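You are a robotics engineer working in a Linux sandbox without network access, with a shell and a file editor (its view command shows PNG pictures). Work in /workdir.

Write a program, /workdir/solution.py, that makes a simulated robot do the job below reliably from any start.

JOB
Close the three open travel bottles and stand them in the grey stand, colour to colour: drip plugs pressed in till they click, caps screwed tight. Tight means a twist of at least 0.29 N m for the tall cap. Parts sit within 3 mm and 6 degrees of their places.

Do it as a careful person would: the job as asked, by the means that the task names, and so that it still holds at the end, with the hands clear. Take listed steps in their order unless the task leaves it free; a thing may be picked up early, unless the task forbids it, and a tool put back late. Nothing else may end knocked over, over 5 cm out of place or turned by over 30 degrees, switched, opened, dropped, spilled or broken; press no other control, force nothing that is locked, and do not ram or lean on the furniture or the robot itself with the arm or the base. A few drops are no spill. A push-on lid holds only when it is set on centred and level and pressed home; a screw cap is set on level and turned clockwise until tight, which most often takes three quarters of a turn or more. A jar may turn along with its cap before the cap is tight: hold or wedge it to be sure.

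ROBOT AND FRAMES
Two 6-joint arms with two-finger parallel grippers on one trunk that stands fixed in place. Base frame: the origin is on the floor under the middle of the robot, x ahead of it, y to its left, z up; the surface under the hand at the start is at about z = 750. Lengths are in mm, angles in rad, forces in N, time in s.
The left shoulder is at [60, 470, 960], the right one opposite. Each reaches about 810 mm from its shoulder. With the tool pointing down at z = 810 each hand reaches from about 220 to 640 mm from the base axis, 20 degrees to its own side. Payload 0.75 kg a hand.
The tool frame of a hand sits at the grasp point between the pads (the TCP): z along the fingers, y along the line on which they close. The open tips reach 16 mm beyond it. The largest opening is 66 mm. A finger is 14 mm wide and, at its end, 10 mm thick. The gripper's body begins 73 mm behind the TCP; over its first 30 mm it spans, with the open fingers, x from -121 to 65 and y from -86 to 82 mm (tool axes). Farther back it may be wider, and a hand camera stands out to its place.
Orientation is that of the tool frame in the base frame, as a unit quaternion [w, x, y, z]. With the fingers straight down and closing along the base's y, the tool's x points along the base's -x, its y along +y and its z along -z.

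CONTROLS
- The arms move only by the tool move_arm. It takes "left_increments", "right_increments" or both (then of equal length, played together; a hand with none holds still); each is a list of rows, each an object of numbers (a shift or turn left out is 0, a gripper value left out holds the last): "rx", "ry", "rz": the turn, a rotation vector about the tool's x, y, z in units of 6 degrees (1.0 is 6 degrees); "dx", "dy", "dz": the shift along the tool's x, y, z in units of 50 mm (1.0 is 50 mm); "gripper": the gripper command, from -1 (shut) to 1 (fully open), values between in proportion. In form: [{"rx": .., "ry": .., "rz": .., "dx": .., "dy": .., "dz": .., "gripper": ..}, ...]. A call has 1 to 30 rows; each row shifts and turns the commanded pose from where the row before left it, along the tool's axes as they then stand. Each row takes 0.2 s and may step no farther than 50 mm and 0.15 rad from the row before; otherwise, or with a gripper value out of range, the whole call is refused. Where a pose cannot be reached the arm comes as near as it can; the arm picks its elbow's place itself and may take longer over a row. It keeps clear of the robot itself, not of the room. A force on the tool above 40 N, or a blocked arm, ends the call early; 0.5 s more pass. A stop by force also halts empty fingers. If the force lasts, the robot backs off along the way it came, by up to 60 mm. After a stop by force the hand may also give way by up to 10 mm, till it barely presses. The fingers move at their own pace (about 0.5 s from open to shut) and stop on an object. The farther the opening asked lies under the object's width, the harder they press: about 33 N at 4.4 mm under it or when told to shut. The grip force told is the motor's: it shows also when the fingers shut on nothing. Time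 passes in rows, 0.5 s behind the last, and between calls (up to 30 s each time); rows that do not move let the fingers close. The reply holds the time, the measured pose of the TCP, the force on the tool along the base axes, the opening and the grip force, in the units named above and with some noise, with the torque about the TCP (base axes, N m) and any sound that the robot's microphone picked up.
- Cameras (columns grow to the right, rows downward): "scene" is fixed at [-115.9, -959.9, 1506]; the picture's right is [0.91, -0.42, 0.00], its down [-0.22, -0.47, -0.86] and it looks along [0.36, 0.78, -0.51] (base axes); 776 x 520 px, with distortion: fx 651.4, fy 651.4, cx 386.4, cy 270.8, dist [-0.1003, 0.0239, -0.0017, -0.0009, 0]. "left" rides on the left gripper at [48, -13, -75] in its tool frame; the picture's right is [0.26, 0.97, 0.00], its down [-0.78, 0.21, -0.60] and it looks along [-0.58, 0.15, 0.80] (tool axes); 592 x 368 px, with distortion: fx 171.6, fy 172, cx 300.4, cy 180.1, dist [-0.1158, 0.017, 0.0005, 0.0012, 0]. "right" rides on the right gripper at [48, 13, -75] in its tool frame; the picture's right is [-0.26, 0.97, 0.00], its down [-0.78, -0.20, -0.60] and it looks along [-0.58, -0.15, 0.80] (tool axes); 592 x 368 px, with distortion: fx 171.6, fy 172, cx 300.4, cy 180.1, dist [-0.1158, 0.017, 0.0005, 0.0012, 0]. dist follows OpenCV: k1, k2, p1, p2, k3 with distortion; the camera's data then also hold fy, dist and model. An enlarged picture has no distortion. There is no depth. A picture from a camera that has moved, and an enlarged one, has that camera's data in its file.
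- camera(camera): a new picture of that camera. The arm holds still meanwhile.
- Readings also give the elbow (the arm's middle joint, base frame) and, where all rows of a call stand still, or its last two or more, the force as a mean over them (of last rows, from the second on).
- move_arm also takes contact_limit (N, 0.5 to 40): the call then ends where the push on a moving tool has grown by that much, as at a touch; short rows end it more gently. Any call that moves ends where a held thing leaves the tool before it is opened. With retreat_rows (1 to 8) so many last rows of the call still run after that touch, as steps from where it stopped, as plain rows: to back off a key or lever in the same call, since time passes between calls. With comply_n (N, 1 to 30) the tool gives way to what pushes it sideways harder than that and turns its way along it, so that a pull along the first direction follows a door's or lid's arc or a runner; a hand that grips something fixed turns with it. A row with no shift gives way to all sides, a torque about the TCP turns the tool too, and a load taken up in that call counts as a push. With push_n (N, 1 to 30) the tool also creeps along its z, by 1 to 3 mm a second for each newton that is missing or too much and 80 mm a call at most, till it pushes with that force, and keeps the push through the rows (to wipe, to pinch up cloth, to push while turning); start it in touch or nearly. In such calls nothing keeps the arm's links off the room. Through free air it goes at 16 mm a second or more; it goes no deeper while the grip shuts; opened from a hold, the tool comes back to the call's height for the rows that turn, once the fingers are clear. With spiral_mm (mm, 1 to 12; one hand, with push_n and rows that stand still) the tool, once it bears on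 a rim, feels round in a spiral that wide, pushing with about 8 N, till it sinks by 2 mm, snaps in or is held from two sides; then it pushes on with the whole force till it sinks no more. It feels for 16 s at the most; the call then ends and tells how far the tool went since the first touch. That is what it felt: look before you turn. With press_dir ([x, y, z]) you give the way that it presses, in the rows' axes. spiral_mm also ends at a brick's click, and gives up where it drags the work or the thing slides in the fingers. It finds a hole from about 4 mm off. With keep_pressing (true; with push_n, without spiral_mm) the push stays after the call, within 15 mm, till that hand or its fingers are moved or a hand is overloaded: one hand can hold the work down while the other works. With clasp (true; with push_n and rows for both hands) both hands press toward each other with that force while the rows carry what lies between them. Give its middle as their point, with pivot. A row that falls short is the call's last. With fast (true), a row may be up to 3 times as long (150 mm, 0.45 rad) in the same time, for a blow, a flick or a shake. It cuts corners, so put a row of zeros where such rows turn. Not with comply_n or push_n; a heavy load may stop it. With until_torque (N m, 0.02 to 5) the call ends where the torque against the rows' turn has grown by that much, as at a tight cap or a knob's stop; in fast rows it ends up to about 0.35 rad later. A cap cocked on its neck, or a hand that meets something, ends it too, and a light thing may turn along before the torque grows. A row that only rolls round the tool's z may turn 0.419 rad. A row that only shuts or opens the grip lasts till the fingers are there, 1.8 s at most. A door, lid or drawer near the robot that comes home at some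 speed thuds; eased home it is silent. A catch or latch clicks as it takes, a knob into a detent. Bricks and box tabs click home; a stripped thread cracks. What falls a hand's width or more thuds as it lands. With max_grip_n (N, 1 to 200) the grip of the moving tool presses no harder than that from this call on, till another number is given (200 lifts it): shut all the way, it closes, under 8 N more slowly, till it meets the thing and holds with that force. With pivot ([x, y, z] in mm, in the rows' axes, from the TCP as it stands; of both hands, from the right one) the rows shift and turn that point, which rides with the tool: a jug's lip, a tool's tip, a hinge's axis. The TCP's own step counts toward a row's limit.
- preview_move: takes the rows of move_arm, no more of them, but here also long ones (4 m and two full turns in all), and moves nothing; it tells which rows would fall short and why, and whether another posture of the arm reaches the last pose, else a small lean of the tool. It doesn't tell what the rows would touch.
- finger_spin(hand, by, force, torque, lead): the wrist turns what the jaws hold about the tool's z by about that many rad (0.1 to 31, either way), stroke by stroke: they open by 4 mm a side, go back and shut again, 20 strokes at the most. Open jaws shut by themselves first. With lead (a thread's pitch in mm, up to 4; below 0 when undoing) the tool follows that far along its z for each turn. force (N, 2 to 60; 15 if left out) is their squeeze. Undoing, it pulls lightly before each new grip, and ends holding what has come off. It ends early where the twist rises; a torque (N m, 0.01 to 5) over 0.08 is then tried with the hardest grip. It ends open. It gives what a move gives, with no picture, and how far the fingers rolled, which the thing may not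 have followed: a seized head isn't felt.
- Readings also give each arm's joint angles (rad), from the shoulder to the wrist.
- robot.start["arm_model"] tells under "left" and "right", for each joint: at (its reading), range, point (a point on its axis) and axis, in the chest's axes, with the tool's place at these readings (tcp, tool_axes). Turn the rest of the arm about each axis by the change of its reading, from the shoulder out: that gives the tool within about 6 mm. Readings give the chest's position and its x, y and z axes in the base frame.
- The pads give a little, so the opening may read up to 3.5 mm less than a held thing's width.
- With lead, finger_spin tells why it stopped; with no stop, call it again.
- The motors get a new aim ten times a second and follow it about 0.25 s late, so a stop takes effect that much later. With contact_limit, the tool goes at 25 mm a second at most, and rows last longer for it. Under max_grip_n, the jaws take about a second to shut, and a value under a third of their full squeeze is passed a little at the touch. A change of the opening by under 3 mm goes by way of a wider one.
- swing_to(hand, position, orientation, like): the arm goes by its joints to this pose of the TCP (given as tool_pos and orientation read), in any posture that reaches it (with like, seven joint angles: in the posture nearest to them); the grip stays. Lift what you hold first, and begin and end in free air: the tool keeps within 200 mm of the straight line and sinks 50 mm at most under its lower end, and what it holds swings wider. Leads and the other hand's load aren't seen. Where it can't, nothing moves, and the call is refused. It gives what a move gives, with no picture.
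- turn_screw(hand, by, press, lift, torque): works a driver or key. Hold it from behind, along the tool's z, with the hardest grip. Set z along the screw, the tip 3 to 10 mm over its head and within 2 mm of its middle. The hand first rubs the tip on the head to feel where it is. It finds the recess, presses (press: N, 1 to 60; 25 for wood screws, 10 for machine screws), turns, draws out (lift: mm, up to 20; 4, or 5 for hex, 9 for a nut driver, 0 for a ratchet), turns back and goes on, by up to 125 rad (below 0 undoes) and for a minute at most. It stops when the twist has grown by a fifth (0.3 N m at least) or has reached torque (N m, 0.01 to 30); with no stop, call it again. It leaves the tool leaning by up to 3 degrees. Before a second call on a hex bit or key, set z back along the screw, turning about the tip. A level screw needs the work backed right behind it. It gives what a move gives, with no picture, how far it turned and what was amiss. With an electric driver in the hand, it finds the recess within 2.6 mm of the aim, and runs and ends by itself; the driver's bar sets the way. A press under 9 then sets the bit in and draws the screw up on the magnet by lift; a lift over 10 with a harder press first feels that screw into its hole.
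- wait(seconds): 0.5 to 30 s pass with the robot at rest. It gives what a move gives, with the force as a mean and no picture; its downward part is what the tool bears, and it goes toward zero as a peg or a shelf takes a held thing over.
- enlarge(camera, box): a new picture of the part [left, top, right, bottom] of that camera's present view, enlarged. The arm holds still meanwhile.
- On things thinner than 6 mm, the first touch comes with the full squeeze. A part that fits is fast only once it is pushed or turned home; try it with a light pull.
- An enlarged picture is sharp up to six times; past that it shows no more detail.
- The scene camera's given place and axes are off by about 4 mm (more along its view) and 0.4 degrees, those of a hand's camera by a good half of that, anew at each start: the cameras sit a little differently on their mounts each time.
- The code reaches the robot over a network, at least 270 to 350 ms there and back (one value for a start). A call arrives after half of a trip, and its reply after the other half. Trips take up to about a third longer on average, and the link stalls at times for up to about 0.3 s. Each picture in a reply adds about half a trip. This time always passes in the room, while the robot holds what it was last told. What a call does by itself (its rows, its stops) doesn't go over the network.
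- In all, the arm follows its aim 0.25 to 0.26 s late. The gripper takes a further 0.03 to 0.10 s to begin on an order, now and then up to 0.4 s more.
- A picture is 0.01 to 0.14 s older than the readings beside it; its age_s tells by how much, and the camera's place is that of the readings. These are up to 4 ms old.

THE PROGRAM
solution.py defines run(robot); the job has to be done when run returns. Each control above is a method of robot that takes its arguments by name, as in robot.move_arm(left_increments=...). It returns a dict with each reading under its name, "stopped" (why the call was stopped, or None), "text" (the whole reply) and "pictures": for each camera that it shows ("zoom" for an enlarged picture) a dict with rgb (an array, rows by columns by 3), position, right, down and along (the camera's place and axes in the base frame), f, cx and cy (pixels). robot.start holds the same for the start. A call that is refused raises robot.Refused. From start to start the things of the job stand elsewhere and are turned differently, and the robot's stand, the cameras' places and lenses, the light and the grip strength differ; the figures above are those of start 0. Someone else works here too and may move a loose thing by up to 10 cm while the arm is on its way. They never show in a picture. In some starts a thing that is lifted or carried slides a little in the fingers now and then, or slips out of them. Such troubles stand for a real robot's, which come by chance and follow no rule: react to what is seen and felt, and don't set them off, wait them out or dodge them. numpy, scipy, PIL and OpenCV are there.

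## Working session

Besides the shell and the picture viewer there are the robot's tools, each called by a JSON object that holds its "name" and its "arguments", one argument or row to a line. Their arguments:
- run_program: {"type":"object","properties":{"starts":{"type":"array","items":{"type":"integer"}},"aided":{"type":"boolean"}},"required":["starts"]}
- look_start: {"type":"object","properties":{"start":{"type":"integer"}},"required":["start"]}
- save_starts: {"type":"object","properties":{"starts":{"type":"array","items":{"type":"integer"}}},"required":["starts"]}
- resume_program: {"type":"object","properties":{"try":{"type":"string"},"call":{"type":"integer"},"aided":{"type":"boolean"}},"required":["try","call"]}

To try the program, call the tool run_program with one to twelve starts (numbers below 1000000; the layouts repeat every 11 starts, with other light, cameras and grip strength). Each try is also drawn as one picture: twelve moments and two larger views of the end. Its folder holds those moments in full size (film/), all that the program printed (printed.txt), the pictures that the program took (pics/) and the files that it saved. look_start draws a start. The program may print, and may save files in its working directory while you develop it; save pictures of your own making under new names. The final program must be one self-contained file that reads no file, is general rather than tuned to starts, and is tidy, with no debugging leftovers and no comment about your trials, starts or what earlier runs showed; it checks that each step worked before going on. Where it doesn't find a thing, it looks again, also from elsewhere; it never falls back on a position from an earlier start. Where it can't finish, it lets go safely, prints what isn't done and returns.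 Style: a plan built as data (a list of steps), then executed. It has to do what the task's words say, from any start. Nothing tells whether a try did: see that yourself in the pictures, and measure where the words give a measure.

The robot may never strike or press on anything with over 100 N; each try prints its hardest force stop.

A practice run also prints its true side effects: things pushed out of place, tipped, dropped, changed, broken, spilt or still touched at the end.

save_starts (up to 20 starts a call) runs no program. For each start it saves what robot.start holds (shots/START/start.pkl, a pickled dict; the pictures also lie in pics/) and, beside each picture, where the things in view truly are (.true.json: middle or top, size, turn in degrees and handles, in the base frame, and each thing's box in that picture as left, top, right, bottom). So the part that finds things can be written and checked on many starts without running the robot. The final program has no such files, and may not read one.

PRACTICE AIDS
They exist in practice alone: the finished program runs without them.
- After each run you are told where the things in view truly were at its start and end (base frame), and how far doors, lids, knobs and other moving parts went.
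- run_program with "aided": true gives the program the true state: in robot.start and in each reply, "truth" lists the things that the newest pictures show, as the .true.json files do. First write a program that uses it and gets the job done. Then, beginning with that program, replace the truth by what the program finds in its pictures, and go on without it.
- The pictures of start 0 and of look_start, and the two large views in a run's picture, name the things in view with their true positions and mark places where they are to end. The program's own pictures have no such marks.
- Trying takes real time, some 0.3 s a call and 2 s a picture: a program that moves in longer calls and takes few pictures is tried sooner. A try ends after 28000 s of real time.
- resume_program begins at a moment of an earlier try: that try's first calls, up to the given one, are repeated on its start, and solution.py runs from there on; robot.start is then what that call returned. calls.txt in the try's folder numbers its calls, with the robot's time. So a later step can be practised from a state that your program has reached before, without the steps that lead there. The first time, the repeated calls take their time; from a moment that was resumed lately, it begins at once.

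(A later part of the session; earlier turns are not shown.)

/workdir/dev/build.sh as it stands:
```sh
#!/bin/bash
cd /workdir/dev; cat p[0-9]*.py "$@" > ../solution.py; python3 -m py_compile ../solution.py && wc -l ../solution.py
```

{"name": "run_program", "arguments": {
  "starts": [100,101,102,103,104,105,106,107,108,109,110,111],
  "aided": false
}}

```text
start 100: the program ran to its end; ended at 1398 s after 884 calls; force stops 0; side effects: none; picture: runs/025_start100/film.png
truly, at the start (base frame, mm): blue-banded bottle middle [399.0, 142.0, 796.0], turned 174.0 degrees; pink-banded bottle middle [437.0, -260.0, 802.0], turned -65.0 degrees; green-banded bottle middle [546.0, -169.0, 802.0], turned -29.0 degrees; drip plug middle [447.0, -361.0, 759.0], turned -141.0 degrees; tall cap middle [589.0, -53.0, 766.0], turned -98.0 degrees; drip plug middle [458.0, -42.0, 767.0], turned 66.0 degrees; tall cap middle [313.0, -300.0, 772.0], turned 130.0 degrees; drip plug middle [330.0, -152.0, 767.0], turned -41.0 degrees; tall cap middle [455.0, 64.0, 772.0], turned -22.0 degrees; bottle stand middle [398.0, -111.0, 769.0], turned -90.0 degrees; bottle board middle [433.0, -121.0, 758.0], turned -90.0 degrees; lens box middle [358.0, 385.0, 759.0], turned -86.0 degrees; wipes box middle [463.0, 380.0, 758.0], turned -95.0 degrees; washed cap middle [361.0, -585.0, 767.0], turned -90.0 degrees
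truly, at the end (base frame, mm): blue-banded bottle middle [399.0, -54.0, 808.0], turned 161.0 degrees; pink-banded bottle middle [399.0, -114.0, 808.0], turned 12.0 degrees; green-banded bottle middle [398.0, -173.0, 808.0], turned -14.0 degrees; tall cap middle [399.0, -54.0, 856.0], turned -171.0 degrees; tall cap middle [399.0, -114.0, 856.0], turned 10.0 degrees; tall cap middle [398.0, -173.0, 856.0], turned -120.0 degrees; bottle brush middle [428.0, -645.0, 812.0], turned -90.0 degrees; lens box middle [358.0, 385.0, 759.0], turned -86.0 degrees; washed cap middle [361.0, -585.0, 767.0], turned -90.0 degrees; wipes box middle [463.0, 380.0, 758.0], turned -95.0 degrees; short peg middle [468.0, -600.0, 780.0], turned -90.0 degrees; washed cap middle [361.0, -645.0, 767.0], turned -90.0 degrees; long peg middle [543.0, -585.0, 795.0], turned -90.0 degrees; peg board middle [453.0, -645.0, 764.0], turned -90.0 degrees; washed cap middle [361.0, -705.0, 767.0], turned -90.0 degrees; long peg middle [543.0, -645.0, 795.0], turned -90.0 degrees
Setback while trying to stand the green bottle in its hole: the fingers do not get to the green bottle
All three bottles are closed and stand in their holes.

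start 101: the program ran to its end; ended at 1233 s after 734 calls; force stops 0; side effects: none; picture: runs/025_start101/film.png
truly, at the start (base frame, mm): blue-banded bottle middle [423.0, 88.0, 802.0], turned 103.0 degrees; pink-banded bottle middle [513.0, 137.0, 802.0], turned -147.0 degrees; green-banded bottle middle [585.0, -68.0, 796.0], turned 155.0 degrees; drip plug middle [638.0, -265.0, 761.0], turned -88.0 degrees; tall cap middle [459.0, -116.0, 772.0], turned -99.0 degrees; drip plug middle [498.0, -182.0, 767.0], turned 104.0 degrees; tall cap middle [586.0, 31.0, 766.0], turned 61.0 degrees; drip plug middle [412.0, -359.0, 761.0], turned -115.0 degrees; tall cap middle [295.0, -86.0, 770.0], turned -10.0 degrees; bottle stand middle [398.0, -61.0, 769.0], turned -90.0 degrees; bottle board middle [433.0, -71.0, 758.0], turned -90.0 degrees
truly, at the end (base frame, mm): blue-banded bottle middle [401.0, -5.0, 808.0], turned 75.0 degrees; pink-banded bottle middle [402.0, -65.0, 808.0], turned -147.0 degrees; green-banded bottle middle [402.0, -125.0, 808.0], turned 136.0 degrees; tall cap middle [401.0, -5.0, 856.0], turned 63.0 degrees; tall cap middle [402.0, -65.0, 856.0], turned -46.0 degrees; tall cap middle [402.0, -125.0, 856.0], turned -22.0 degrees; bottle brush middle [428.0, -595.0, 812.0], turned -90.0 degrees; washed cap middle [361.0, -535.0, 767.0], turned -90.0 degrees; lens box middle [358.0, 435.0, 759.0], turned -86.0 degrees; washed cap middle [361.0, -595.0, 767.0], turned -90.0 degrees; short peg middle [468.0, -550.0, 780.0], turned -90.0 degrees; wipes box middle [463.0, 430.0, 758.0], turned -95.0 degrees; long peg middle [543.0, -535.0, 795.0], turned -90.0 degrees; washed cap middle [361.0, -655.0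, 767.0], turned -90.0 degrees; peg board middle [453.0, -595.0, 764.0], turned -90.0 degrees; short peg middle [468.0, -640.0, 780.0], turned -90.0 degrees
All three bottles are closed and stand in their holes.

start 102: the program ran to its end; ended at 1415 s after 832 calls; force stops 0; side effects: none; picture: runs/025_start102/film.png
truly, at the start (base frame, mm): blue-banded bottle middle [598.0, 108.0, 796.0], turned 38.0 degrees; pink-banded bottle middle [451.0, 97.0, 802.0], turned -117.0 degrees; green-banded bottle middle [520.0, 33.0, 802.0], turned 36.0 degrees; drip plug middle [467.0, -188.0, 767.0], turned -25.0 degrees; tall cap middle [297.0, -17.0, 770.0], turned -76.0 degrees; drip plug middle [278.0, -130.0, 759.0], turned -119.0 degrees; tall cap middle [583.0, -206.0, 766.0], turned 97.0 degrees; drip plug middle [332.0, -307.0, 759.0], turned -172.0 degrees; tall cap middle [513.0, -30.0, 772.0], turned -148.0 degrees; bottle stand middle [398.0, -61.0, 769.0], turned -90.0 degrees; bottle board middle [433.0, -71.0, 758.0], turned -90.0 degrees; washed cap middle [361.0, -535.0, 767.0], turned -90.0 degrees; lens box middle [358.0, 435.0, 759.0], turned -86.0 degrees; short peg middle [468.0, -550.0, 780.0], turned -90.0 degrees; bottle brush middle [428.0, -595.0, 812.0], turned -90.0 degrees
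truly, at the end (base frame, mm): blue-banded bottle middle [400.0, -4.0, 808.0], turned 10.0 degrees; pink-banded bottle middle [400.0, -64.0, 808.0], turned -164.0 degrees; green-banded bottle middle [400.0, -124.0, 808.0], turned -13.0 degrees; tall cap middle [400.0, -4.0, 856.0], turned -88.0 degrees; tall cap middle [400.0, -64.0, 856.0], turned 36.0 degrees; tall cap middle [400.0, -124.0, 856.0], turned 126.0 degrees; bottle brush middle [428.0, -595.0, 812.0], turned -90.0 degrees; washed cap middle [361.0, -535.0, 767.0], turned -90.0 degrees; lens box middle [358.0, 435.0, 759.0], turned -86.0 degrees; washed cap middle [361.0, -595.0, 767.0], turned -90.0 degrees; short peg middle [468.0, -550.0, 780.0], turned -90.0 degrees; wipes box middle [463.0, 430.0, 758.0], turned -95.0 degrees; long peg middle [543.0, -535.0, 795.0], turned -90.0 degrees; washed cap middle [361.0, -655.0, 767.0], turned -90.0 degrees; peg board middle [453.0, -595.0, 764.0], turned -90.0 degrees; short peg middle [468.0, -640.0, 780.0], turned -90.0 degrees
All three bottles are closed and stand in their holes.

start 103: the program ran to its end; ended at 1717 s after 1043 calls; force stops 0; side effects: none; picture: runs/025_start103/film.png
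truly, at the start (base frame, mm): blue-banded bottle middle [439.0, 163.0, 796.0], turned -116.0 degrees; pink-banded bottle middle [644.0, -90.0, 796.0], turned 123.0 degrees; green-banded bottle middle [596.0, 128.0, 796.0], turned -35.0 degrees; drip plug middle [526.0, -396.0, 761.0], turned -110.0 degrees; tall cap middle [362.0, 115.0, 766.0], turned -76.0 degrees; drip plug middle [625.0, 8.0, 761.0], turned 39.0 degrees; tall cap middle [325.0, -109.0, 764.0], turned -80.0 degrees; drip plug middle [559.0, -194.0, 767.0], turned 75.0 degrees; tall cap middle [326.0, 14.0, 764.0], turned 82.0 degrees; bottle stand middle [448.0, -111.0, 769.0], turned -90.0 degrees; bottle board middle [483.0, -121.0, 758.0], turned -90.0 degrees; lens box middle [408.0, 385.0, 759.0], turned -86.0 degrees; wipes box middle [513.0, 380.0, 758.0], turned -95.0 degrees
truly, at the end (base frame, mm): blue-banded bottle middle [451.0, -54.0, 808.0], turned -102.0 degrees; pink-banded bottle middle [451.0, -114.0, 808.0], turned 32.0 degrees; green-banded bottle middle [451.0, -173.0, 808.0], turned -117.0 degrees; tall cap middle [451.0, -54.0, 856.0], turned -152.0 degrees; tall cap middle [451.0, -114.0, 856.0], turned -36.0 degrees; tall cap middle [451.0, -173.0, 856.0], turned 50.0 degrees; lens box middle [408.0, 385.0, 759.0], turned -86.0 degrees; washed cap middle [411.0, -585.0, 767.0], turned -90.0 degrees; bottle brush middle [478.0, -645.0, 812.0], turned -90.0 degrees; washed cap middle [411.0, -645.0, 767.0], turned -90.0 degrees; wipes box middle [513.0, 380.0, 758.0], turned -95.0 degrees; short peg middle [518.0, -600.0, 780.0], turned -90.0 degrees; washed cap middle [411.0, -705.0, 767.0], turned -90.0 degrees; long peg middle [593.0, -585.0, 795.0], turned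 -90.0 degrees; peg board middle [503.0, -645.0, 764.0], turned -90.0 degrees; long peg middle [593.0, -645.0, 795.0], turned -90.0 degrees
Setback while trying to set the green cap on its bottle: the right arm has no clear way
Setback while trying to stand the pink bottle in its hole: the pink bottle keeps catching on the rim
All three bottles are closed and stand in their holes.

start 104: the program ran to its end; ended at 1363 s after 817 calls; force stops 0; side effects: none; picture: runs/025_start104/film.png
truly, at the start (base frame, mm): blue-banded bottle middle [327.0, 251.0, 802.0], turned -156.0 degrees; pink-banded bottle middle [615.0, 145.0, 796.0], turned 13.0 degrees; green-banded bottle middle [339.0, 349.0, 796.0], turned -149.0 degrees; drip plug middle [330.0, 129.0, 767.0], turned -94.0 degrees; tall cap middle [594.0, 40.0, 764.0], turned 88.0 degrees; drip plug middle [328.0, -25.0, 767.0], turned 60.0 degrees; tall cap middle [501.0, 97.0, 772.0], turned 65.0 degrees; drip plug middle [458.0, 4.0, 767.0], turned -23.0 degrees; tall cap middle [495.0, -72.0, 772.0], turned 55.0 degrees; bottle stand middle [398.0, 89.0, 769.0], turned -90.0 degrees; bottle board middle [433.0, 79.0, 758.0], turned -90.0 degrees; lens box middle [358.0, 585.0, 759.0], turned -86.0 degrees; wipes box middle [463.0, 580.0, 758.0], turned -95.0 degrees; washed cap middle [361.0, -385.0, 767.0], turned -90.0 degrees; bottle leaflet middle [775.0, 190.0, 883.0], turned -94.0 degrees
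truly, at the end (base frame, mm): blue-banded bottle middle [402.0, 154.0, 808.0], turned -166.0 degrees; pink-banded bottle middle [401.0, 94.0, 808.0], turned 73.0 degrees; green-banded bottle middle [400.0, 34.0, 808.0], turned 153.0 degrees; tall cap middle [402.0, 154.0, 856.0], turned -105.0 degrees; tall cap middle [401.0, 94.0, 856.0], turned -49.0 degrees; tall cap middle [400.0, 34.0, 856.0], turned -28.0 degrees; bottle brush middle [428.0, -445.0, 812.0], turned -90.0 degrees; washed cap middle [361.0, -445.0, 767.0], turned -90.0 degrees; washed cap middle [361.0, -505.0, 767.0], turned -90.0 degrees; washed cap middle [361.0, -385.0, 767.0], turned -90.0 degrees; short peg middle [468.0, -490.0, 780.0], turned -90.0 degrees; short peg middle [468.0, -400.0, 780.0], turned -90.0 degrees; lens box middle [358.0, 585.0, 759.0], turned -86.0 degrees; peg board middle [453.0, -445.0, 764.0], turned -90.0 degrees; long peg middle [543.0, -445.0, 795.0], turned -90.0 degrees; long peg middle [543.0, -505.0, 795.0], turned -90.0 degrees
All three bottles are closed and stand in their holes.

start 105: the program ran to its end; ended at 1388 s after 819 calls; force stops 0; side effects: none; picture: runs/025_start105/film.png
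truly, at the start (base frame, mm): blue-banded bottle middle [626.0, 81.0, 796.0], turned 8.0 degrees; pink-banded bottle middle [524.0, 276.0, 802.0], turned -111.0 degrees; green-banded bottle middle [460.0, 298.0, 802.0], turned 115.0 degrees; drip plug middle [284.0, 259.0, 761.0], turned 180.0 degrees; tall cap middle [486.0, -132.0, 766.0], turned 108.0 degrees; drip plug middle [568.0, -9.0, 764.0], turned -61.0 degrees; tall cap middle [290.0, 81.0, 766.0], turned -6.0 degrees; drip plug middle [550.0, 123.0, 767.0], turned 137.0 degrees; tall cap middle [539.0, -149.0, 766.0], turned -18.0 degrees; washed cap middle [361.0, -335.0, 767.0], turned -90.0 degrees; lens box middle [358.0, 635.0, 759.0], turned -86.0 degrees; bottle stand middle [398.0, 139.0, 769.0], turned -90.0 degrees; bottle brush middle [428.0, -395.0, 812.0], turned -90.0 degrees; bottle board middle [433.0, 129.0, 758.0], turned -90.0 degrees; washed cap middle [361.0, -395.0, 767.0], turned -90.0 degrees; long peg middle [543.0, -335.0, 795.0], turned -90.0 degrees
truly, at the end (base frame, mm): blue-banded bottle middle [402.0, 202.0, 808.0], turned 45.0 degrees; pink-banded bottle middle [402.0, 142.0, 808.0], turned -170.0 degrees; green-banded bottle middle [402.0, 82.0, 808.0], turned 63.0 degrees; tall cap middle [402.0, 202.0, 856.0], turned 140.0 degrees; tall cap middle [402.0, 142.0, 856.0], turned -94.0 degrees; tall cap middle [402.0, 82.0, 856.0], turned -61.0 degrees; bottle brush middle [428.0, -395.0, 812.0], turned -90.0 degrees; washed cap middle [361.0, -455.0, 767.0], turned -90.0 degrees; washed cap middle [361.0, -395.0, 767.0], turned -90.0 degrees; short peg middle [468.0, -440.0, 780.0], turned -90.0 degrees; washed cap middle [361.0, -335.0, 767.0], turned -90.0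 degrees; short peg middle [468.0, -350.0, 780.0], turned -90.0 degrees; peg board middle [453.0, -395.0, 764.0], turned -90.0 degrees; long peg middle [543.0, -455.0, 795.0], turned -90.0 degrees; long peg middle [543.0, -395.0, 795.0], turned -90.0 degrees; lens box middle [358.0, 635.0, 759.0], turned -86.0 degrees
Setback while trying to set the pink cap on its bottle: the pink cap is not where it was
All three bottles are closed and stand in their holes.

start 106: the program ran to its end; ended at 1608 s after 964 calls; force stops 0; side effects: none; picture: runs/025_start106/film.png
truly, at the start (base frame, mm): blue-banded bottle middle [463.0, -363.0, 796.0], turned 142.0 degrees; pink-banded bottle middle [646.0, 8.0, 796.0], turned -3.0 degrees; green-banded bottle middle [365.0, 83.0, 802.0], turned 87.0 degrees; drip plug middle [332.0, 14.0, 759.0], turned -156.0 degrees; tall cap middle [589.0, -220.0, 772.0], turned 177.0 degrees; drip plug middle [619.0, 93.0, 764.0], turned 50.0 degrees; tall cap middle [425.0, -302.0, 766.0], turned 98.0 degrees; drip plug middle [507.0, -18.0, 767.0], turned -176.0 degrees; tall cap middle [633.0, -85.0, 766.0], turned 8.0 degrees; lens box middle [408.0, 435.0, 759.0], turned -86.0 degrees; wipes box middle [513.0, 430.0, 758.0], turned -95.0 degrees; washed cap middle [411.0, -535.0, 767.0], turned -90.0 degrees; bottle brush middle [478.0, -595.0, 812.0], turned -90.0 degrees; short peg middle [518.0, -550.0, 780.0], turned -90.0 degrees; bottle stand middle [448.0, -61.0, 769.0], turned -90.0 degrees; washed cap middle [411.0, -595.0, 767.0], turned -90.0 degrees
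truly, at the end (base frame, mm): blue-banded bottle middle [448.0, -2.0, 808.0], turned -165.0 degrees; pink-banded bottle middle [449.0, -63.0, 808.0], turned -78.0 degrees; green-banded bottle middle [448.0, -123.0, 808.0], turned 101.0 degrees; tall cap middle [448.0, -2.0, 856.0], turned 95.0 degrees; tall cap middle [449.0, -63.0, 856.0], turned 54.0 degrees; tall cap middle [448.0, -123.0, 856.0], turned -54.0 degrees; bottle brush middle [478.0, -595.0, 812.0], turned -90.0 degrees; washed cap middle [411.0, -535.0, 767.0], turned -90.0 degrees; lens box middle [408.0, 435.0, 759.0], turned -86.0 degrees; washed cap middle [411.0, -595.0, 767.0], turned -90.0 degrees; short peg middle [518.0, -550.0, 780.0], turned -90.0 degrees; wipes box middle [513.0, 430.0, 758.0], turned -95.0 degrees; washed cap middle [411.0, -655.0, 767.0], turned -90.0 degrees; peg board middle [503.0, -595.0, 764.0], turned -90.0 degrees; long peg middle [593.0, -535.0, 795.0], turned -90.0 degrees; short peg middle [518.0, -640.0, 780.0], turned -90.0 degrees
Setback while trying to screw the pink cap tight: the fingers do not get to the pink cap
All three bottles are closed and stand in their holes.

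start 107: the program ran to its end; ended at 1147 s after 721 calls; force stops 0; side effects: none; picture: runs/025_start107/film.png
truly, at the start (base frame, mm): blue-banded bottle middle [496.0, 173.0, 802.0], turned -158.0 degrees; pink-banded bottle middle [587.0, -118.0, 796.0], turned 1.0 degrees; green-banded bottle middle [331.0, 263.0, 796.0], turned 8.0 degrees; drip plug middle [312.0, -137.0, 767.0], turned 0.0 degrees; tall cap middle [324.0, -4.0, 772.0], turned -61.0 degrees; drip plug middle [517.0, -296.0, 761.0], turned 75.0 degrees; tall cap middle [536.0, 61.0, 772.0], turned 56.0 degrees; drip plug middle [519.0, -75.0, 767.0], turned 125.0 degrees; tall cap middle [314.0, -184.0, 772.0], turned -105.0 degrees; bottle stand middle [398.0, -11.0, 769.0], turned -90.0 degrees; bottle board middle [433.0, -21.0, 758.0], turned -90.0 degrees; lens box middle [358.0, 485.0, 759.0], turned -86.0 degrees; wipes box middle [463.0, 480.0, 758.0], turned -95.0 degrees; washed cap middle [361.0, -485.0, 767.0], turned -90.0 degrees
truly, at the end (base frame, mm): blue-banded bottle middle [401.0, 47.0, 808.0], turned 165.0 degrees; pink-banded bottle middle [400.0, -13.0, 808.0], turned -60.0 degrees; green-banded bottle middle [400.0, -72.0, 808.0], turned -104.0 degrees; tall cap middle [401.0, 47.0, 856.0], turned -174.0 degrees; tall cap middle [400.0, -13.0, 856.0], turned -80.0 degrees; tall cap middle [400.0, -72.0, 856.0], turned 162.0 degrees; bottle brush middle [428.0, -545.0, 812.0], turned -90.0 degrees; washed cap middle [361.0, -485.0, 767.0], turned -90.0 degrees; washed cap middle [361.0, -545.0, 767.0], turned -90.0 degrees; lens box middle [358.0, 485.0, 759.0], turned -86.0 degrees; short peg middle [468.0, -500.0, 780.0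], turned -90.0 degrees; washed cap middle [361.0, -605.0, 767.0], turned -90.0 degrees; wipes box middle [463.0, 480.0, 758.0], turned -95.0 degrees; short peg middle [468.0, -590.0, 780.0], turned -90.0 degrees; peg board middle [453.0, -545.0, 764.0], turned -90.0 degrees; long peg middle [543.0, -485.0, 795.0], turned -90.0 degrees
All three bottles are closed and stand in their holes.

start 108: the program ran to its end; ended at 1331 s after 803 calls; force stops 0; side effects: none; picture: runs/025_start108/film.png
truly, at the start (base frame, mm): blue-banded bottle middle [577.0, 123.0, 796.0], turned -132.0 degrees; pink-banded bottle middle [362.0, 310.0, 796.0], turned -84.0 degrees; green-banded bottle middle [544.0, 270.0, 796.0], turned 147.0 degrees; drip plug middle [518.0, 66.0, 767.0], turned -14.0 degrees; tall cap middle [468.0, 82.0, 772.0], turned 12.0 degrees; drip plug middle [344.0, -207.0, 759.0], turned 9.0 degrees; tall cap middle [618.0, -183.0, 766.0], turned 50.0 degrees; drip plug middle [604.0, -2.0, 761.0], turned -81.0 degrees; tall cap middle [479.0, -269.0, 766.0], turned 164.0 degrees; bottle stand middle [398.0, 39.0, 769.0], turned -90.0 degrees; bottle board middle [433.0, 29.0, 758.0], turned -90.0 degrees; lens box middle [358.0, 535.0, 759.0], turned -86.0 degrees; wipes box middle [463.0, 530.0, 758.0], turned -95.0 degrees; bottle leaflet middle [809.0, 60.0, 883.0], turned -85.0 degrees
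truly, at the end (base frame, mm): blue-banded bottle middle [402.0, 103.0, 808.0], turned -147.0 degrees; pink-banded bottle middle [402.0, 43.0, 808.0], turned -119.0 degrees; green-banded bottle middle [402.0, -17.0, 808.0], turned 92.0 degrees; tall cap middle [402.0, 103.0, 856.0], turned -122.0 degrees; tall cap middle [402.0, 43.0, 856.0], turned -19.0 degrees; tall cap middle [402.0, -17.0, 856.0], turned 102.0 degrees; bottle brush middle [428.0, -495.0, 812.0], turned -90.0 degrees; washed cap middle [361.0, -435.0, 767.0], turned -90.0 degrees; washed cap middle [361.0, -495.0, 767.0], turned -90.0 degrees; washed cap middle [361.0, -555.0, 767.0], turned -90.0 degrees; short peg middle [468.0, -450.0, 780.0], turned -90.0 degrees; lens box middle [358.0, 535.0, 759.0], turned -86.0 degrees; short peg middle [468.0, -540.0, 780.0], turned -90.0 degrees; peg board middle [453.0, -495.0, 764.0], turned -90.0 degrees; wipes box middle [463.0, 530.0, 758.0], turned -95.0 degrees; long peg middle [543.0, -435.0, 795.0], turned -90.0 degrees
All three bottles are closed and stand in their holes.

start 109: the program ran to its end; ended at 1417 s after 839 calls; force stops 0; side effects: none; picture: runs/025_start109/film.png
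truly, at the start (base frame, mm): blue-banded bottle middle [593.0, -108.0, 796.0], turned -132.0 degrees; pink-banded bottle middle [535.0, 229.0, 802.0], turned 144.0 degrees; green-banded bottle middle [540.0, 77.0, 802.0], turned 129.0 degrees; drip plug middle [414.0, -110.0, 759.0], turned -34.0 degrees; tall cap middle [463.0, 21.0, 772.0], turned 98.0 degrees; drip plug middle [518.0, 175.0, 767.0], turned 97.0 degrees; tall cap middle [465.0, 94.0, 772.0], turned 67.0 degrees; drip plug middle [498.0, -103.0, 759.0], turned -17.0 degrees; tall cap middle [316.0, 29.0, 772.0], turned -57.0 degrees; bottle stand middle [398.0, 139.0, 769.0], turned -90.0 degrees; bottle board middle [433.0, 129.0, 758.0], turned -90.0 degrees; washed cap middle [361.0, -335.0, 767.0], turned -90.0 degrees; washed cap middle [361.0, -395.0, 767.0], turned -90.0 degrees; long peg middle [543.0, -335.0, 795.0], turned -90.0 degrees; bottle leaflet middle [743.0, 42.0, 883.0], turned -88.0 degrees
truly, at the end (base frame, mm): blue-banded bottle middle [401.0, 201.0, 808.0], turned -135.0 degrees; pink-banded bottle middle [401.0, 142.0, 808.0], turned 91.0 degrees; green-banded bottle middle [401.0, 82.0, 808.0], turned -140.0 degrees; tall cap middle [401.0, 201.0, 856.0], turned 21.0 degrees; tall cap middle [401.0, 142.0, 856.0], turned -44.0 degrees; tall cap middle [401.0, 82.0, 856.0], turned -168.0 degrees; bottle brush middle [428.0, -395.0, 812.0], turned -90.0 degrees; washed cap middle [361.0, -455.0, 767.0], turned -90.0 degrees; washed cap middle [361.0, -395.0, 767.0], turned -90.0 degrees; short peg middle [468.0, -440.0, 780.0], turned -90.0 degrees; washed cap middle [361.0, -335.0, 767.0], turned -90.0 degrees; short peg middle [468.0, -350.0, 780.0], turned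 -90.0 degrees; peg board middle [453.0, -395.0, 764.0], turned -90.0 degrees; long peg middle [543.0, -455.0, 795.0], turned -90.0 degrees; long peg middle [543.0, -395.0, 795.0], turned -90.0 degrees; lens box middle [358.0, 635.0, 759.0], turned -86.0 degrees
All three bottles are closed and stand in their holes.

start 110: the program ran to its end; ended at 1242 s after 729 calls; force stops 0; side effects: none; picture: runs/025_start110/film.png
truly, at the start (base frame, mm): blue-banded bottle middle [559.0, -31.0, 796.0], turned 63.0 degrees; pink-banded bottle middle [459.0, 182.0, 802.0], turned 126.0 degrees; green-banded bottle middle [384.0, 176.0, 802.0], turned 137.0 degrees; drip plug middle [404.0, -187.0, 768.0], turned 160.0 degrees; tall cap middle [284.0, 272.0, 766.0], turned -178.0 degrees; drip plug middle [480.0, -15.0, 767.0], turned 162.0 degrees; tall cap middle [434.0, -137.0, 772.0], turned 139.0 degrees; drip plug middle [449.0, 99.0, 767.0], turned -168.0 degrees; tall cap middle [318.0, -265.0, 764.0], turned -2.0 degrees; bottle stand middle [348.0, -11.0, 769.0], turned -90.0 degrees; bottle board middle [383.0, -21.0, 758.0], turned -90.0 degrees; bottle leaflet middle [712.0, -42.0, 883.0], turned -90.0 degrees; washed cap middle [311.0, -485.0, 767.0], turned -90.0 degrees; long peg middle [493.0, -485.0, 795.0], turned -90.0 degrees; wipes box middle [413.0, 480.0, 758.0], turned -95.0 degrees; short peg middle [418.0, -500.0, 780.0], turned -90.0 degrees
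truly, at the end (base frame, mm): blue-banded bottle middle [350.0, 45.0, 808.0], turned -59.0 degrees; pink-banded bottle middle [350.0, -15.0, 808.0], turned 93.0 degrees; green-banded bottle middle [350.0, -75.0, 808.0], turned 122.0 degrees; tall cap middle [350.0, 45.0, 856.0], turned 75.0 degrees; tall cap middle [350.0, -15.0, 856.0], turned 91.0 degrees; tall cap middle [350.0, -75.0, 856.0], turned 148.0 degrees; bottle brush middle [378.0, -545.0, 812.0], turned -90.0 degrees; washed cap middle [311.0, -485.0, 767.0], turned -90.0 degrees; short peg middle [418.0, -500.0, 780.0], turned -90.0 degrees; washed cap middle [311.0, -545.0, 767.0], turned -90.0 degrees; lens box middle [308.0, 485.0, 759.0], turned -86.0 degrees; long peg middle [493.0, -485.0, 795.0], turned -90.0 degrees; wipes box middle [413.0, 480.0, 758.0], turned -95.0 degrees; long peg middle [493.0, -545.0, 795.0], turned -90.0 degrees; short peg middle [418.0, -590.0, 780.0], turned -90.0 degrees; peg board middle [403.0, -545.0, 764.0], turned -90.0 degrees
All three bottles are closed and stand in their holes.

start 111: the program ran to its end; ended at 1326 s after 810 calls; force stops 0; side effects: none; picture: runs/025_start111/film.png
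truly, at the start (base frame, mm): blue-banded bottle middle [399.0, 142.0, 796.0], turned 174.0 degrees; pink-banded bottle middle [437.0, -260.0, 802.0], turned -65.0 degrees; green-banded bottle middle [546.0, -169.0, 802.0], turned -29.0 degrees; drip plug middle [447.0, -361.0, 759.0], turned -141.0 degrees; tall cap middle [589.0, -53.0, 766.0], turned -98.0 degrees; drip plug middle [458.0, -42.0, 767.0], turned 66.0 degrees; tall cap middle [313.0, -300.0, 772.0], turned 130.0 degrees; drip plug middle [330.0, -152.0, 767.0], turned -41.0 degrees; tall cap middle [455.0, 64.0, 772.0], turned -22.0 degrees; bottle stand middle [398.0, -111.0, 769.0], turned -90.0 degrees; bottle board middle [433.0, -121.0, 758.0], turned -90.0 degrees; lens box middle [358.0, 385.0, 759.0], turned -86.0 degrees; wipes box middle [463.0, 380.0, 758.0], turned -95.0 degrees
truly, at the end (base frame, mm): blue-banded bottle middle [402.0, -54.0, 808.0], turned 150.0 degrees; pink-banded bottle middle [401.0, -113.0, 808.0], turned 17.0 degrees; green-banded bottle middle [401.0, -172.0, 808.0], turned -15.0 degrees; tall cap middle [402.0, -54.0, 856.0], turned 180.0 degrees; tall cap middle [401.0, -113.0, 856.0], turned 46.0 degrees; tall cap middle [401.0, -172.0, 856.0], turned -134.0 degrees; bottle brush middle [428.0, -645.0, 812.0], turned -90.0 degrees; washed cap middle [361.0, -585.0, 767.0], turned -90.0 degrees; wipes box middle [463.0, 380.0, 758.0], turned -95.0 degrees; short peg middle [468.0, -600.0, 780.0], turned -90.0 degrees; washed cap middle [361.0, -645.0, 767.0], turned -90.0 degrees; long peg middle [543.0, -585.0, 795.0], turned -90.0 degrees; peg board middle [453.0, -645.0, 764.0], turned -90.0 degrees; washed cap middle [361.0, -705.0, 767.0],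 turned -90.0 degrees; long peg middle [543.0, -645.0, 795.0], turned -90.0 degrees; short peg middle [468.0, -690.0, 780.0], turned -90.0 degrees
All three bottles are closed and stand in their holes.
```

```bash
cd /workdir; ls runs/025_start100; head -c 900 runs/025_start100/calls.txt; echo; grep -c . runs/025_start100/calls.txt; grep -i -m3 "snap" runs/025_start100/calls.txt | cut -c1-300
```

```text
calls.txt
film
film.png
pics
printed.txt
solution.py
1 2.0 s swing_to
2 3.8 s swing_to
3 4.1 s enlarge
4 6.2 s move_arm
5 11.7 s move_arm
6 12.1 s enlarge
7 12.6 s enlarge
8 16.4 s move_arm
9 16.7 s enlarge
10 18.1 s move_arm
11 18.4 s enlarge
12 23.7 s move_arm
13 24.0 s enlarge
14 26.6 s move_arm
15 26.9 s enlarge
16 31.4 s move_arm
17 31.7 s enlarge
18 35.7 s move_arm
19 36.0 s enlarge
20 38.8 s move_arm
21 40.5 s swing_to
22 40.8 s enlarge
23 43.5 s swing_to
24 44.7 s swing_to
25 45.0 s enlarge
26 48.2 s swing_to
27 51.9 s move_arm
28 52.1 s enlarge
29 60.5 s move_arm
30 65.9 s move_arm
31 66.2 s enlarge
32 68.6 s move_arm
33 75.6 s move_arm
34 78.0 s move_arm
35 79.2 s move_arm
36 84.1 s move_arm
37 84.4 s enlarge
38 84.9 s enlarge
39 88.9 s move_arm
40 89.2 s enlarge
41 90.7 s move_arm
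42 91.0 s enlarge
43 96.5 s move_arm
44 96.8 s enlarge
45 100.5 s move_arm
46 100.8 s enlarge
47 105.0 s move_arm
48 105.3 s enlarge
49 109.5 s move_a
884
```

View /workdir/runs/025_start103/film.png

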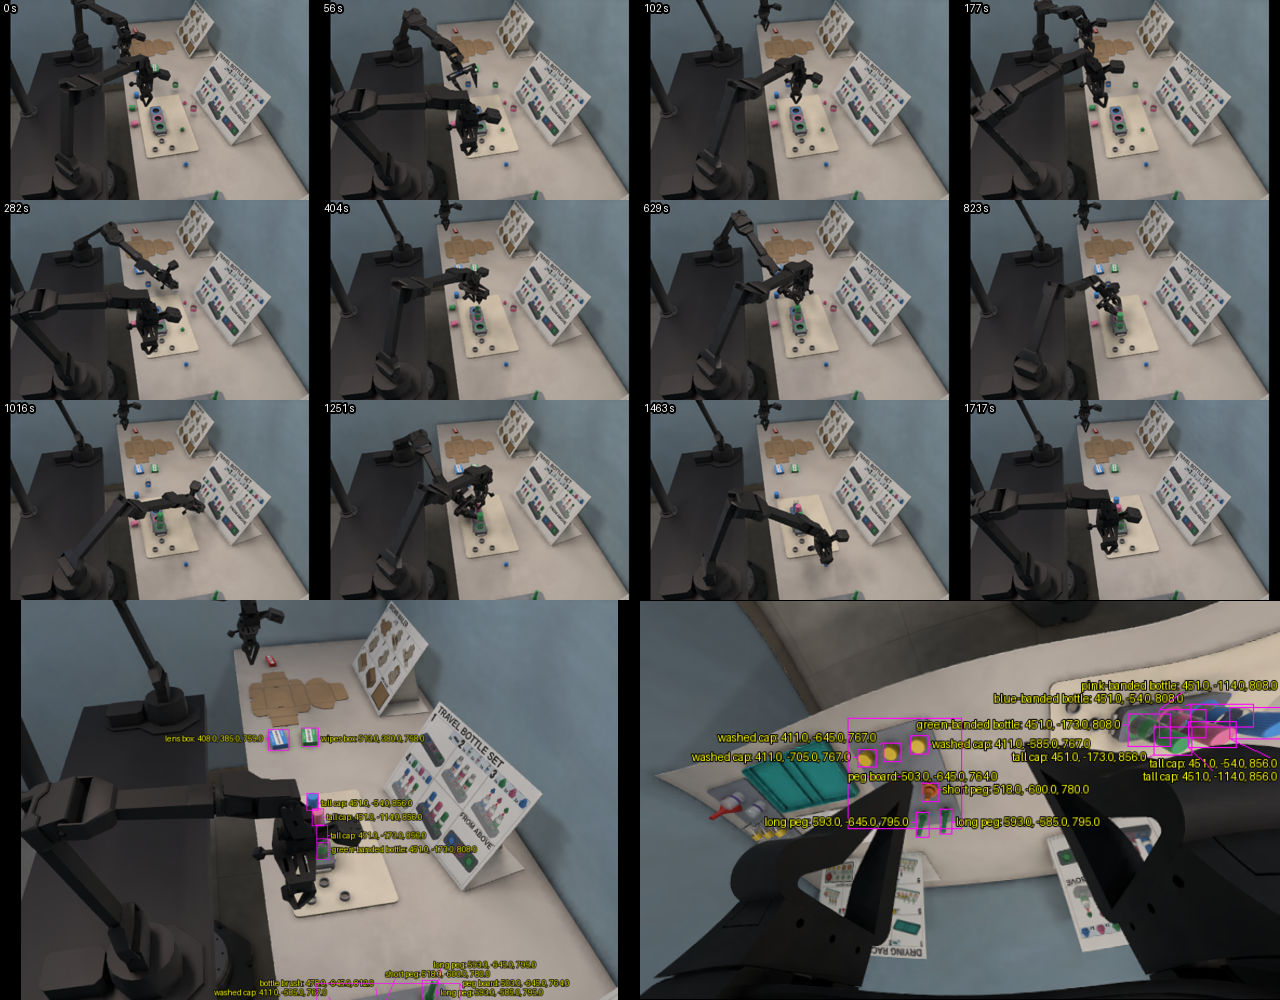

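```bash
cd /workdir/dev; ./build.sh y_debug.py
```

```text
2749 ../solution.py
```

{"name": "run_program", "arguments": {
  "starts": [103,100,106,114,125,117],
  "aided": true
}}

```text
start 103: the program ran to its end; ended at 1370 s after 812 calls; force stops 0; side effects: none; picture: runs/026_start103/film.png
truly, at the start (base frame, mm): blue-banded bottle middle [439.0, 163.0, 796.0], turned -116.0 degrees; pink-banded bottle middle [644.0, -90.0, 796.0], turned 123.0 degrees; green-banded bottle middle [596.0, 128.0, 796.0], turned -35.0 degrees; drip plug middle [526.0, -396.0, 761.0], turned -110.0 degrees; tall cap middle [362.0, 115.0, 766.0], turned -76.0 degrees; drip plug middle [625.0, 8.0, 761.0], turned 39.0 degrees; tall cap middle [325.0, -109.0, 764.0], turned -80.0 degrees; drip plug middle [559.0, -194.0, 767.0], turned 75.0 degrees; tall cap middle [326.0, 14.0, 764.0], turned 82.0 degrees; bottle stand middle [448.0, -111.0, 769.0], turned -90.0 degrees; bottle board middle [483.0, -121.0, 758.0], turned -90.0 degrees; lens box middle [408.0, 385.0, 759.0], turned -86.0 degrees; wipes box middle [513.0, 380.0, 758.0], turned -95.0 degrees
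truly, at the end (base frame, mm): blue-banded bottle middle [448.0, -54.0, 808.0], turned -105.0 degrees; pink-banded bottle middle [449.0, -114.0, 808.0], turned 62.0 degrees; green-banded bottle middle [450.0, -173.0, 808.0], turned -116.0 degrees; tall cap middle [448.0, -54.0, 856.0], turned -169.0 degrees; tall cap middle [449.0, -114.0, 856.0], turned -34.0 degrees; tall cap middle [450.0, -173.0, 856.0], turned 53.0 degrees; lens box middle [408.0, 385.0, 759.0], turned -86.0 degrees; washed cap middle [411.0, -585.0, 767.0], turned -90.0 degrees; bottle brush middle [478.0, -645.0, 812.0], turned -90.0 degrees; washed cap middle [411.0, -645.0, 767.0], turned -90.0 degrees; wipes box middle [513.0, 380.0, 758.0], turned -95.0 degrees; short peg middle [518.0, -600.0, 780.0], turned -90.0 degrees; washed cap middle [411.0, -705.0, 767.0], turned -90.0 degrees; long peg middle [593.0, -585.0, 795.0], turned -90.0 degrees; peg board middle [503.0, -645.0, 764.0], turned -90.0 degrees; long peg middle [593.0, -645.0, 795.0], turned -90.0 degrees
Setback while trying to set the green cap on its bottle: the right arm has no clear way
All three bottles are closed and stand in their holes.

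start 100: the program ran to its end; ended at 1336 s after 841 calls; force stops 0; side effects: none; picture: runs/026_start100/film.png
truly, at the start (base frame, mm): blue-banded bottle middle [399.0, 142.0, 796.0], turned 174.0 degrees; pink-banded bottle middle [437.0, -260.0, 802.0], turned -65.0 degrees; green-banded bottle middle [546.0, -169.0, 802.0], turned -29.0 degrees; drip plug middle [447.0, -361.0, 759.0], turned -141.0 degrees; tall cap middle [589.0, -53.0, 766.0], turned -98.0 degrees; drip plug middle [458.0, -42.0, 767.0], turned 66.0 degrees; tall cap middle [313.0, -300.0, 772.0], turned 130.0 degrees; drip plug middle [330.0, -152.0, 767.0], turned -41.0 degrees; tall cap middle [455.0, 64.0, 772.0], turned -22.0 degrees; bottle stand middle [398.0, -111.0, 769.0], turned -90.0 degrees; bottle board middle [433.0, -121.0, 758.0], turned -90.0 degrees; lens box middle [358.0, 385.0, 759.0], turned -86.0 degrees; wipes box middle [463.0, 380.0, 758.0], turned -95.0 degrees; washed cap middle [361.0, -585.0, 767.0], turned -90.0 degrees
truly, at the end (base frame, mm): blue-banded bottle middle [399.0, -53.0, 808.0], turned 151.0 degrees; pink-banded bottle middle [399.0, -112.0, 808.0], turned 16.0 degrees; green-banded bottle middle [400.0, -172.0, 808.0], turned 0.0 degrees; tall cap middle [399.0, -53.0, 856.0], turned 172.0 degrees; tall cap middle [399.0, -112.0, 856.0], turned 46.0 degrees; tall cap middle [400.0, -172.0, 856.0], turned -104.0 degrees; bottle brush middle [428.0, -645.0, 812.0], turned -90.0 degrees; lens box middle [358.0, 385.0, 759.0], turned -86.0 degrees; washed cap middle [361.0, -585.0, 767.0], turned -90.0 degrees; wipes box middle [463.0, 380.0, 758.0], turned -95.0 degrees; short peg middle [468.0, -600.0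, 780.0], turned -90.0 degrees; washed cap middle [361.0, -645.0, 767.0], turned -90.0 degrees; long peg middle [543.0, -585.0, 795.0], turned -90.0 degrees; peg board middle [453.0, -645.0, 764.0], turned -90.0 degrees; washed cap middle [361.0, -705.0, 767.0], turned -90.0 degrees; long peg middle [543.0, -645.0, 795.0], turned -90.0 degrees
Setback while trying to stand the green bottle in its hole: the green bottle has slid in the fingers
All three bottles are closed and stand in their holes.

start 106: the program ran to its end; ended at 1422 s after 853 calls; force stops 0; side effects: none; picture: runs/026_start106/film.png
truly, at the start (base frame, mm): blue-banded bottle middle [463.0, -363.0, 796.0], turned 142.0 degrees; pink-banded bottle middle [646.0, 8.0, 796.0], turned -3.0 degrees; green-banded bottle middle [365.0, 83.0, 802.0], turned 87.0 degrees; drip plug middle [332.0, 14.0, 759.0], turned -156.0 degrees; tall cap middle [589.0, -220.0, 772.0], turned 177.0 degrees; drip plug middle [619.0, 93.0, 764.0], turned 50.0 degrees; tall cap middle [425.0, -302.0, 766.0], turned 98.0 degrees; drip plug middle [507.0, -18.0, 767.0], turned -176.0 degrees; tall cap middle [633.0, -85.0, 766.0], turned 8.0 degrees; lens box middle [408.0, 435.0, 759.0], turned -86.0 degrees; wipes box middle [513.0, 430.0, 758.0], turned -95.0 degrees; washed cap middle [411.0, -535.0, 767.0], turned -90.0 degrees; bottle brush middle [478.0, -595.0, 812.0], turned -90.0 degrees; short peg middle [518.0, -550.0, 780.0], turned -90.0 degrees; bottle stand middle [448.0, -61.0, 769.0], turned -90.0 degrees; washed cap middle [411.0, -595.0, 767.0], turned -90.0 degrees
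truly, at the end (base frame, mm): blue-banded bottle middle [446.0, -1.0, 808.0], turned -165.0 degrees; pink-banded bottle middle [447.0, -62.0, 808.0], turned -79.0 degrees; green-banded bottle middle [448.0, -121.0, 808.0], turned 102.0 degrees; tall cap middle [446.0, -1.0, 856.0], turned 90.0 degrees; tall cap middle [447.0, -62.0, 856.0], turned 99.0 degrees; tall cap middle [448.0, -121.0, 856.0], turned -58.0 degrees; bottle brush middle [478.0, -595.0, 812.0], turned -90.0 degrees; washed cap middle [411.0, -535.0, 767.0], turned -90.0 degrees; lens box middle [408.0, 435.0, 759.0], turned -86.0 degrees; washed cap middle [411.0, -595.0, 767.0], turned -90.0 degrees; short peg middle [518.0, -550.0, 780.0], turned -90.0 degrees; wipes box middle [513.0, 430.0, 758.0], turned -95.0 degrees; washed cap middle [411.0, -655.0, 767.0], turned -90.0 degrees; peg board middle [503.0, -595.0, 764.0], turned -90.0 degrees; long peg middle [593.0, -535.0, 795.0], turned -90.0 degrees; short peg middle [518.0, -640.0, 780.0], turned -90.0 degrees
All three bottles are closed and stand in their holes.

start 114: the program ran to its end; ended at 1331 s after 802 calls; force stops 0; side effects: none; picture: runs/026_start114/film.png
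truly, at the start (base frame, mm): blue-banded bottle middle [439.0, 163.0, 796.0], turned -116.0 degrees; pink-banded bottle middle [644.0, -90.0, 796.0], turned 123.0 degrees; green-banded bottle middle [596.0, 128.0, 796.0], turned -35.0 degrees; drip plug middle [526.0, -396.0, 761.0], turned -110.0 degrees; tall cap middle [362.0, 115.0, 766.0], turned -76.0 degrees; drip plug middle [625.0, 8.0, 761.0], turned 39.0 degrees; tall cap middle [325.0, -109.0, 764.0], turned -80.0 degrees; drip plug middle [559.0, -194.0, 767.0], turned 75.0 degrees; tall cap middle [326.0, 14.0, 764.0], turned 82.0 degrees; bottle stand middle [448.0, -111.0, 769.0], turned -90.0 degrees; lens box middle [408.0, 385.0, 759.0], turned -86.0 degrees; bottle board middle [483.0, -121.0, 758.0], turned -90.0 degrees; wipes box middle [513.0, 380.0, 758.0], turned -95.0 degrees
truly, at the end (base frame, mm): blue-banded bottle middle [451.0, -55.0, 808.0], turned -104.0 degrees; pink-banded bottle middle [451.0, -114.0, 808.0], turned 61.0 degrees; green-banded bottle middle [451.0, -174.0, 808.0], turned -102.0 degrees; tall cap middle [451.0, -55.0, 856.0], turned -169.0 degrees; tall cap middle [451.0, -114.0, 856.0], turned -36.0 degrees; tall cap middle [451.0, -174.0, 856.0], turned 63.0 degrees; lens box middle [408.0, 385.0, 759.0], turned -86.0 degrees; washed cap middle [411.0, -585.0, 767.0], turned -90.0 degrees; washed cap middle [411.0, -645.0, 767.0], turned -90.0 degrees; wipes box middle [513.0, 380.0, 758.0], turned -95.0 degrees; short peg middle [518.0, -600.0, 780.0], turned -90.0 degrees; washed cap middle [411.0, -705.0, 767.0], turned -90.0 degrees; long peg middle [593.0, -585.0, 795.0], turned -90.0 degrees; peg board middle [503.0, -645.0, 764.0], turned -90.0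 degrees; long peg middle [593.0, -645.0, 795.0], turned -90.0 degrees; long peg middle [593.0, -705.0, 795.0], turned -90.0 degrees
Setback while trying to set the green cap on its bottle: the right arm has no clear way
All three bottles are closed and stand in their holes.

start 125: the program ran to its end; ended at 1297 s after 787 calls; force stops 0; side effects: none; picture: runs/026_start125/film.png
truly, at the start (base frame, mm): blue-banded bottle middle [439.0, 164.0, 796.0], turned -116.0 degrees; pink-banded bottle middle [644.0, -90.0, 796.0], turned 123.0 degrees; green-banded bottle middle [596.0, 128.0, 796.0], turned -35.0 degrees; drip plug middle [526.0, -396.0, 761.0], turned -110.0 degrees; tall cap middle [362.0, 115.0, 766.0], turned -76.0 degrees; drip plug middle [625.0, 9.0, 761.0], turned 39.0 degrees; tall cap middle [325.0, -109.0, 764.0], turned -80.0 degrees; drip plug middle [559.0, -194.0, 767.0], turned 75.0 degrees; tall cap middle [326.0, 14.0, 764.0], turned 82.0 degrees; bottle stand middle [448.0, -111.0, 769.0], turned -90.0 degrees; bottle board middle [483.0, -121.0, 758.0], turned -90.0 degrees; lens box middle [408.0, 385.0, 759.0], turned -86.0 degrees; wipes box middle [513.0, 380.0, 758.0], turned -95.0 degrees
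truly, at the end (base frame, mm): blue-banded bottle middle [450.0, -52.0, 808.0], turned -104.0 degrees; pink-banded bottle middle [450.0, -112.0, 808.0], turned 61.0 degrees; green-banded bottle middle [450.0, -171.0, 808.0], turned -117.0 degrees; tall cap middle [450.0, -52.0, 856.0], turned -169.0 degrees; tall cap middle [450.0, -112.0, 856.0], turned -35.0 degrees; tall cap middle [450.0, -171.0, 856.0], turned 49.0 degrees; lens box middle [408.0, 385.0, 759.0], turned -86.0 degrees; washed cap middle [411.0, -585.0, 767.0], turned -90.0 degrees; bottle brush middle [478.0, -645.0, 812.0], turned -90.0 degrees; washed cap middle [411.0, -645.0, 767.0], turned -90.0 degrees; wipes box middle [513.0, 380.0, 758.0], turned -95.0 degrees; short peg middle [518.0, -600.0, 780.0], turned -90.0 degrees; washed cap middle [411.0, -705.0, 767.0], turned -90.0 degrees; long peg middle [593.0, -585.0, 795.0], turned -90.0 degrees; peg board middle [503.0, -645.0, 764.0], turned -90.0 degrees; long peg middle [593.0, -645.0, 795.0], turned -90.0 degrees
Setback while trying to set the green cap on its bottle: the right arm has no clear way
All three bottles are closed and stand in their holes.

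start 117: the program ran to its end; ended at 1382 s after 834 calls; force stops 0; side effects: none; picture: runs/026_start117/film.png
truly, at the start (base frame, mm): blue-banded bottle middle [463.0, -363.0, 796.0], turned 142.0 degrees; pink-banded bottle middle [646.0, 8.0, 796.0], turned -3.0 degrees; green-banded bottle middle [365.0, 83.0, 802.0], turned 87.0 degrees; drip plug middle [332.0, 14.0, 759.0], turned -156.0 degrees; tall cap middle [589.0, -220.0, 772.0], turned 177.0 degrees; drip plug middle [619.0, 93.0, 764.0], turned 50.0 degrees; tall cap middle [425.0, -302.0, 766.0], turned 98.0 degrees; drip plug middle [507.0, -18.0, 767.0], turned -176.0 degrees; tall cap middle [633.0, -85.0, 766.0], turned 8.0 degrees; lens box middle [408.0, 435.0, 759.0], turned -86.0 degrees; washed cap middle [411.0, -535.0, 767.0], turned -90.0 degrees; bottle brush middle [478.0, -595.0, 812.0], turned -90.0 degrees; wipes box middle [513.0, 430.0, 758.0], turned -95.0 degrees; short peg middle [518.0, -550.0, 780.0], turned -90.0 degrees; long peg middle [593.0, -535.0, 795.0], turned -90.0 degrees; washed cap middle [411.0, -595.0, 767.0], turned -90.0 degrees
truly, at the end (base frame, mm): blue-banded bottle middle [448.0, -3.0, 808.0], turned -164.0 degrees; pink-banded bottle middle [447.0, -63.0, 808.0], turned -80.0 degrees; green-banded bottle middle [449.0, -123.0, 808.0], turned 103.0 degrees; tall cap middle [448.0, -3.0, 856.0], turned 91.0 degrees; tall cap middle [447.0, -63.0, 856.0], turned 74.0 degrees; tall cap middle [449.0, -123.0, 856.0], turned -59.0 degrees; bottle brush middle [478.0, -595.0, 812.0], turned -90.0 degrees; washed cap middle [411.0, -535.0, 767.0], turned -90.0 degrees; lens box middle [408.0, 435.0, 759.0], turned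 -86.0 degrees; washed cap middle [411.0, -595.0, 767.0], turned -90.0 degrees; short peg middle [518.0, -550.0, 780.0], turned -90.0 degrees; wipes box middle [513.0, 430.0, 758.0], turned -95.0 degrees; washed cap middle [411.0, -655.0, 767.0], turned -90.0 degrees; peg board middle [503.0, -595.0, 764.0], turned -90.0 degrees; long peg middle [593.0, -535.0, 795.0], turned -90.0 degrees; short peg middle [518.0, -640.0, 780.0], turned -90.0 degrees
All three bottles are closed and stand in their holes.
```

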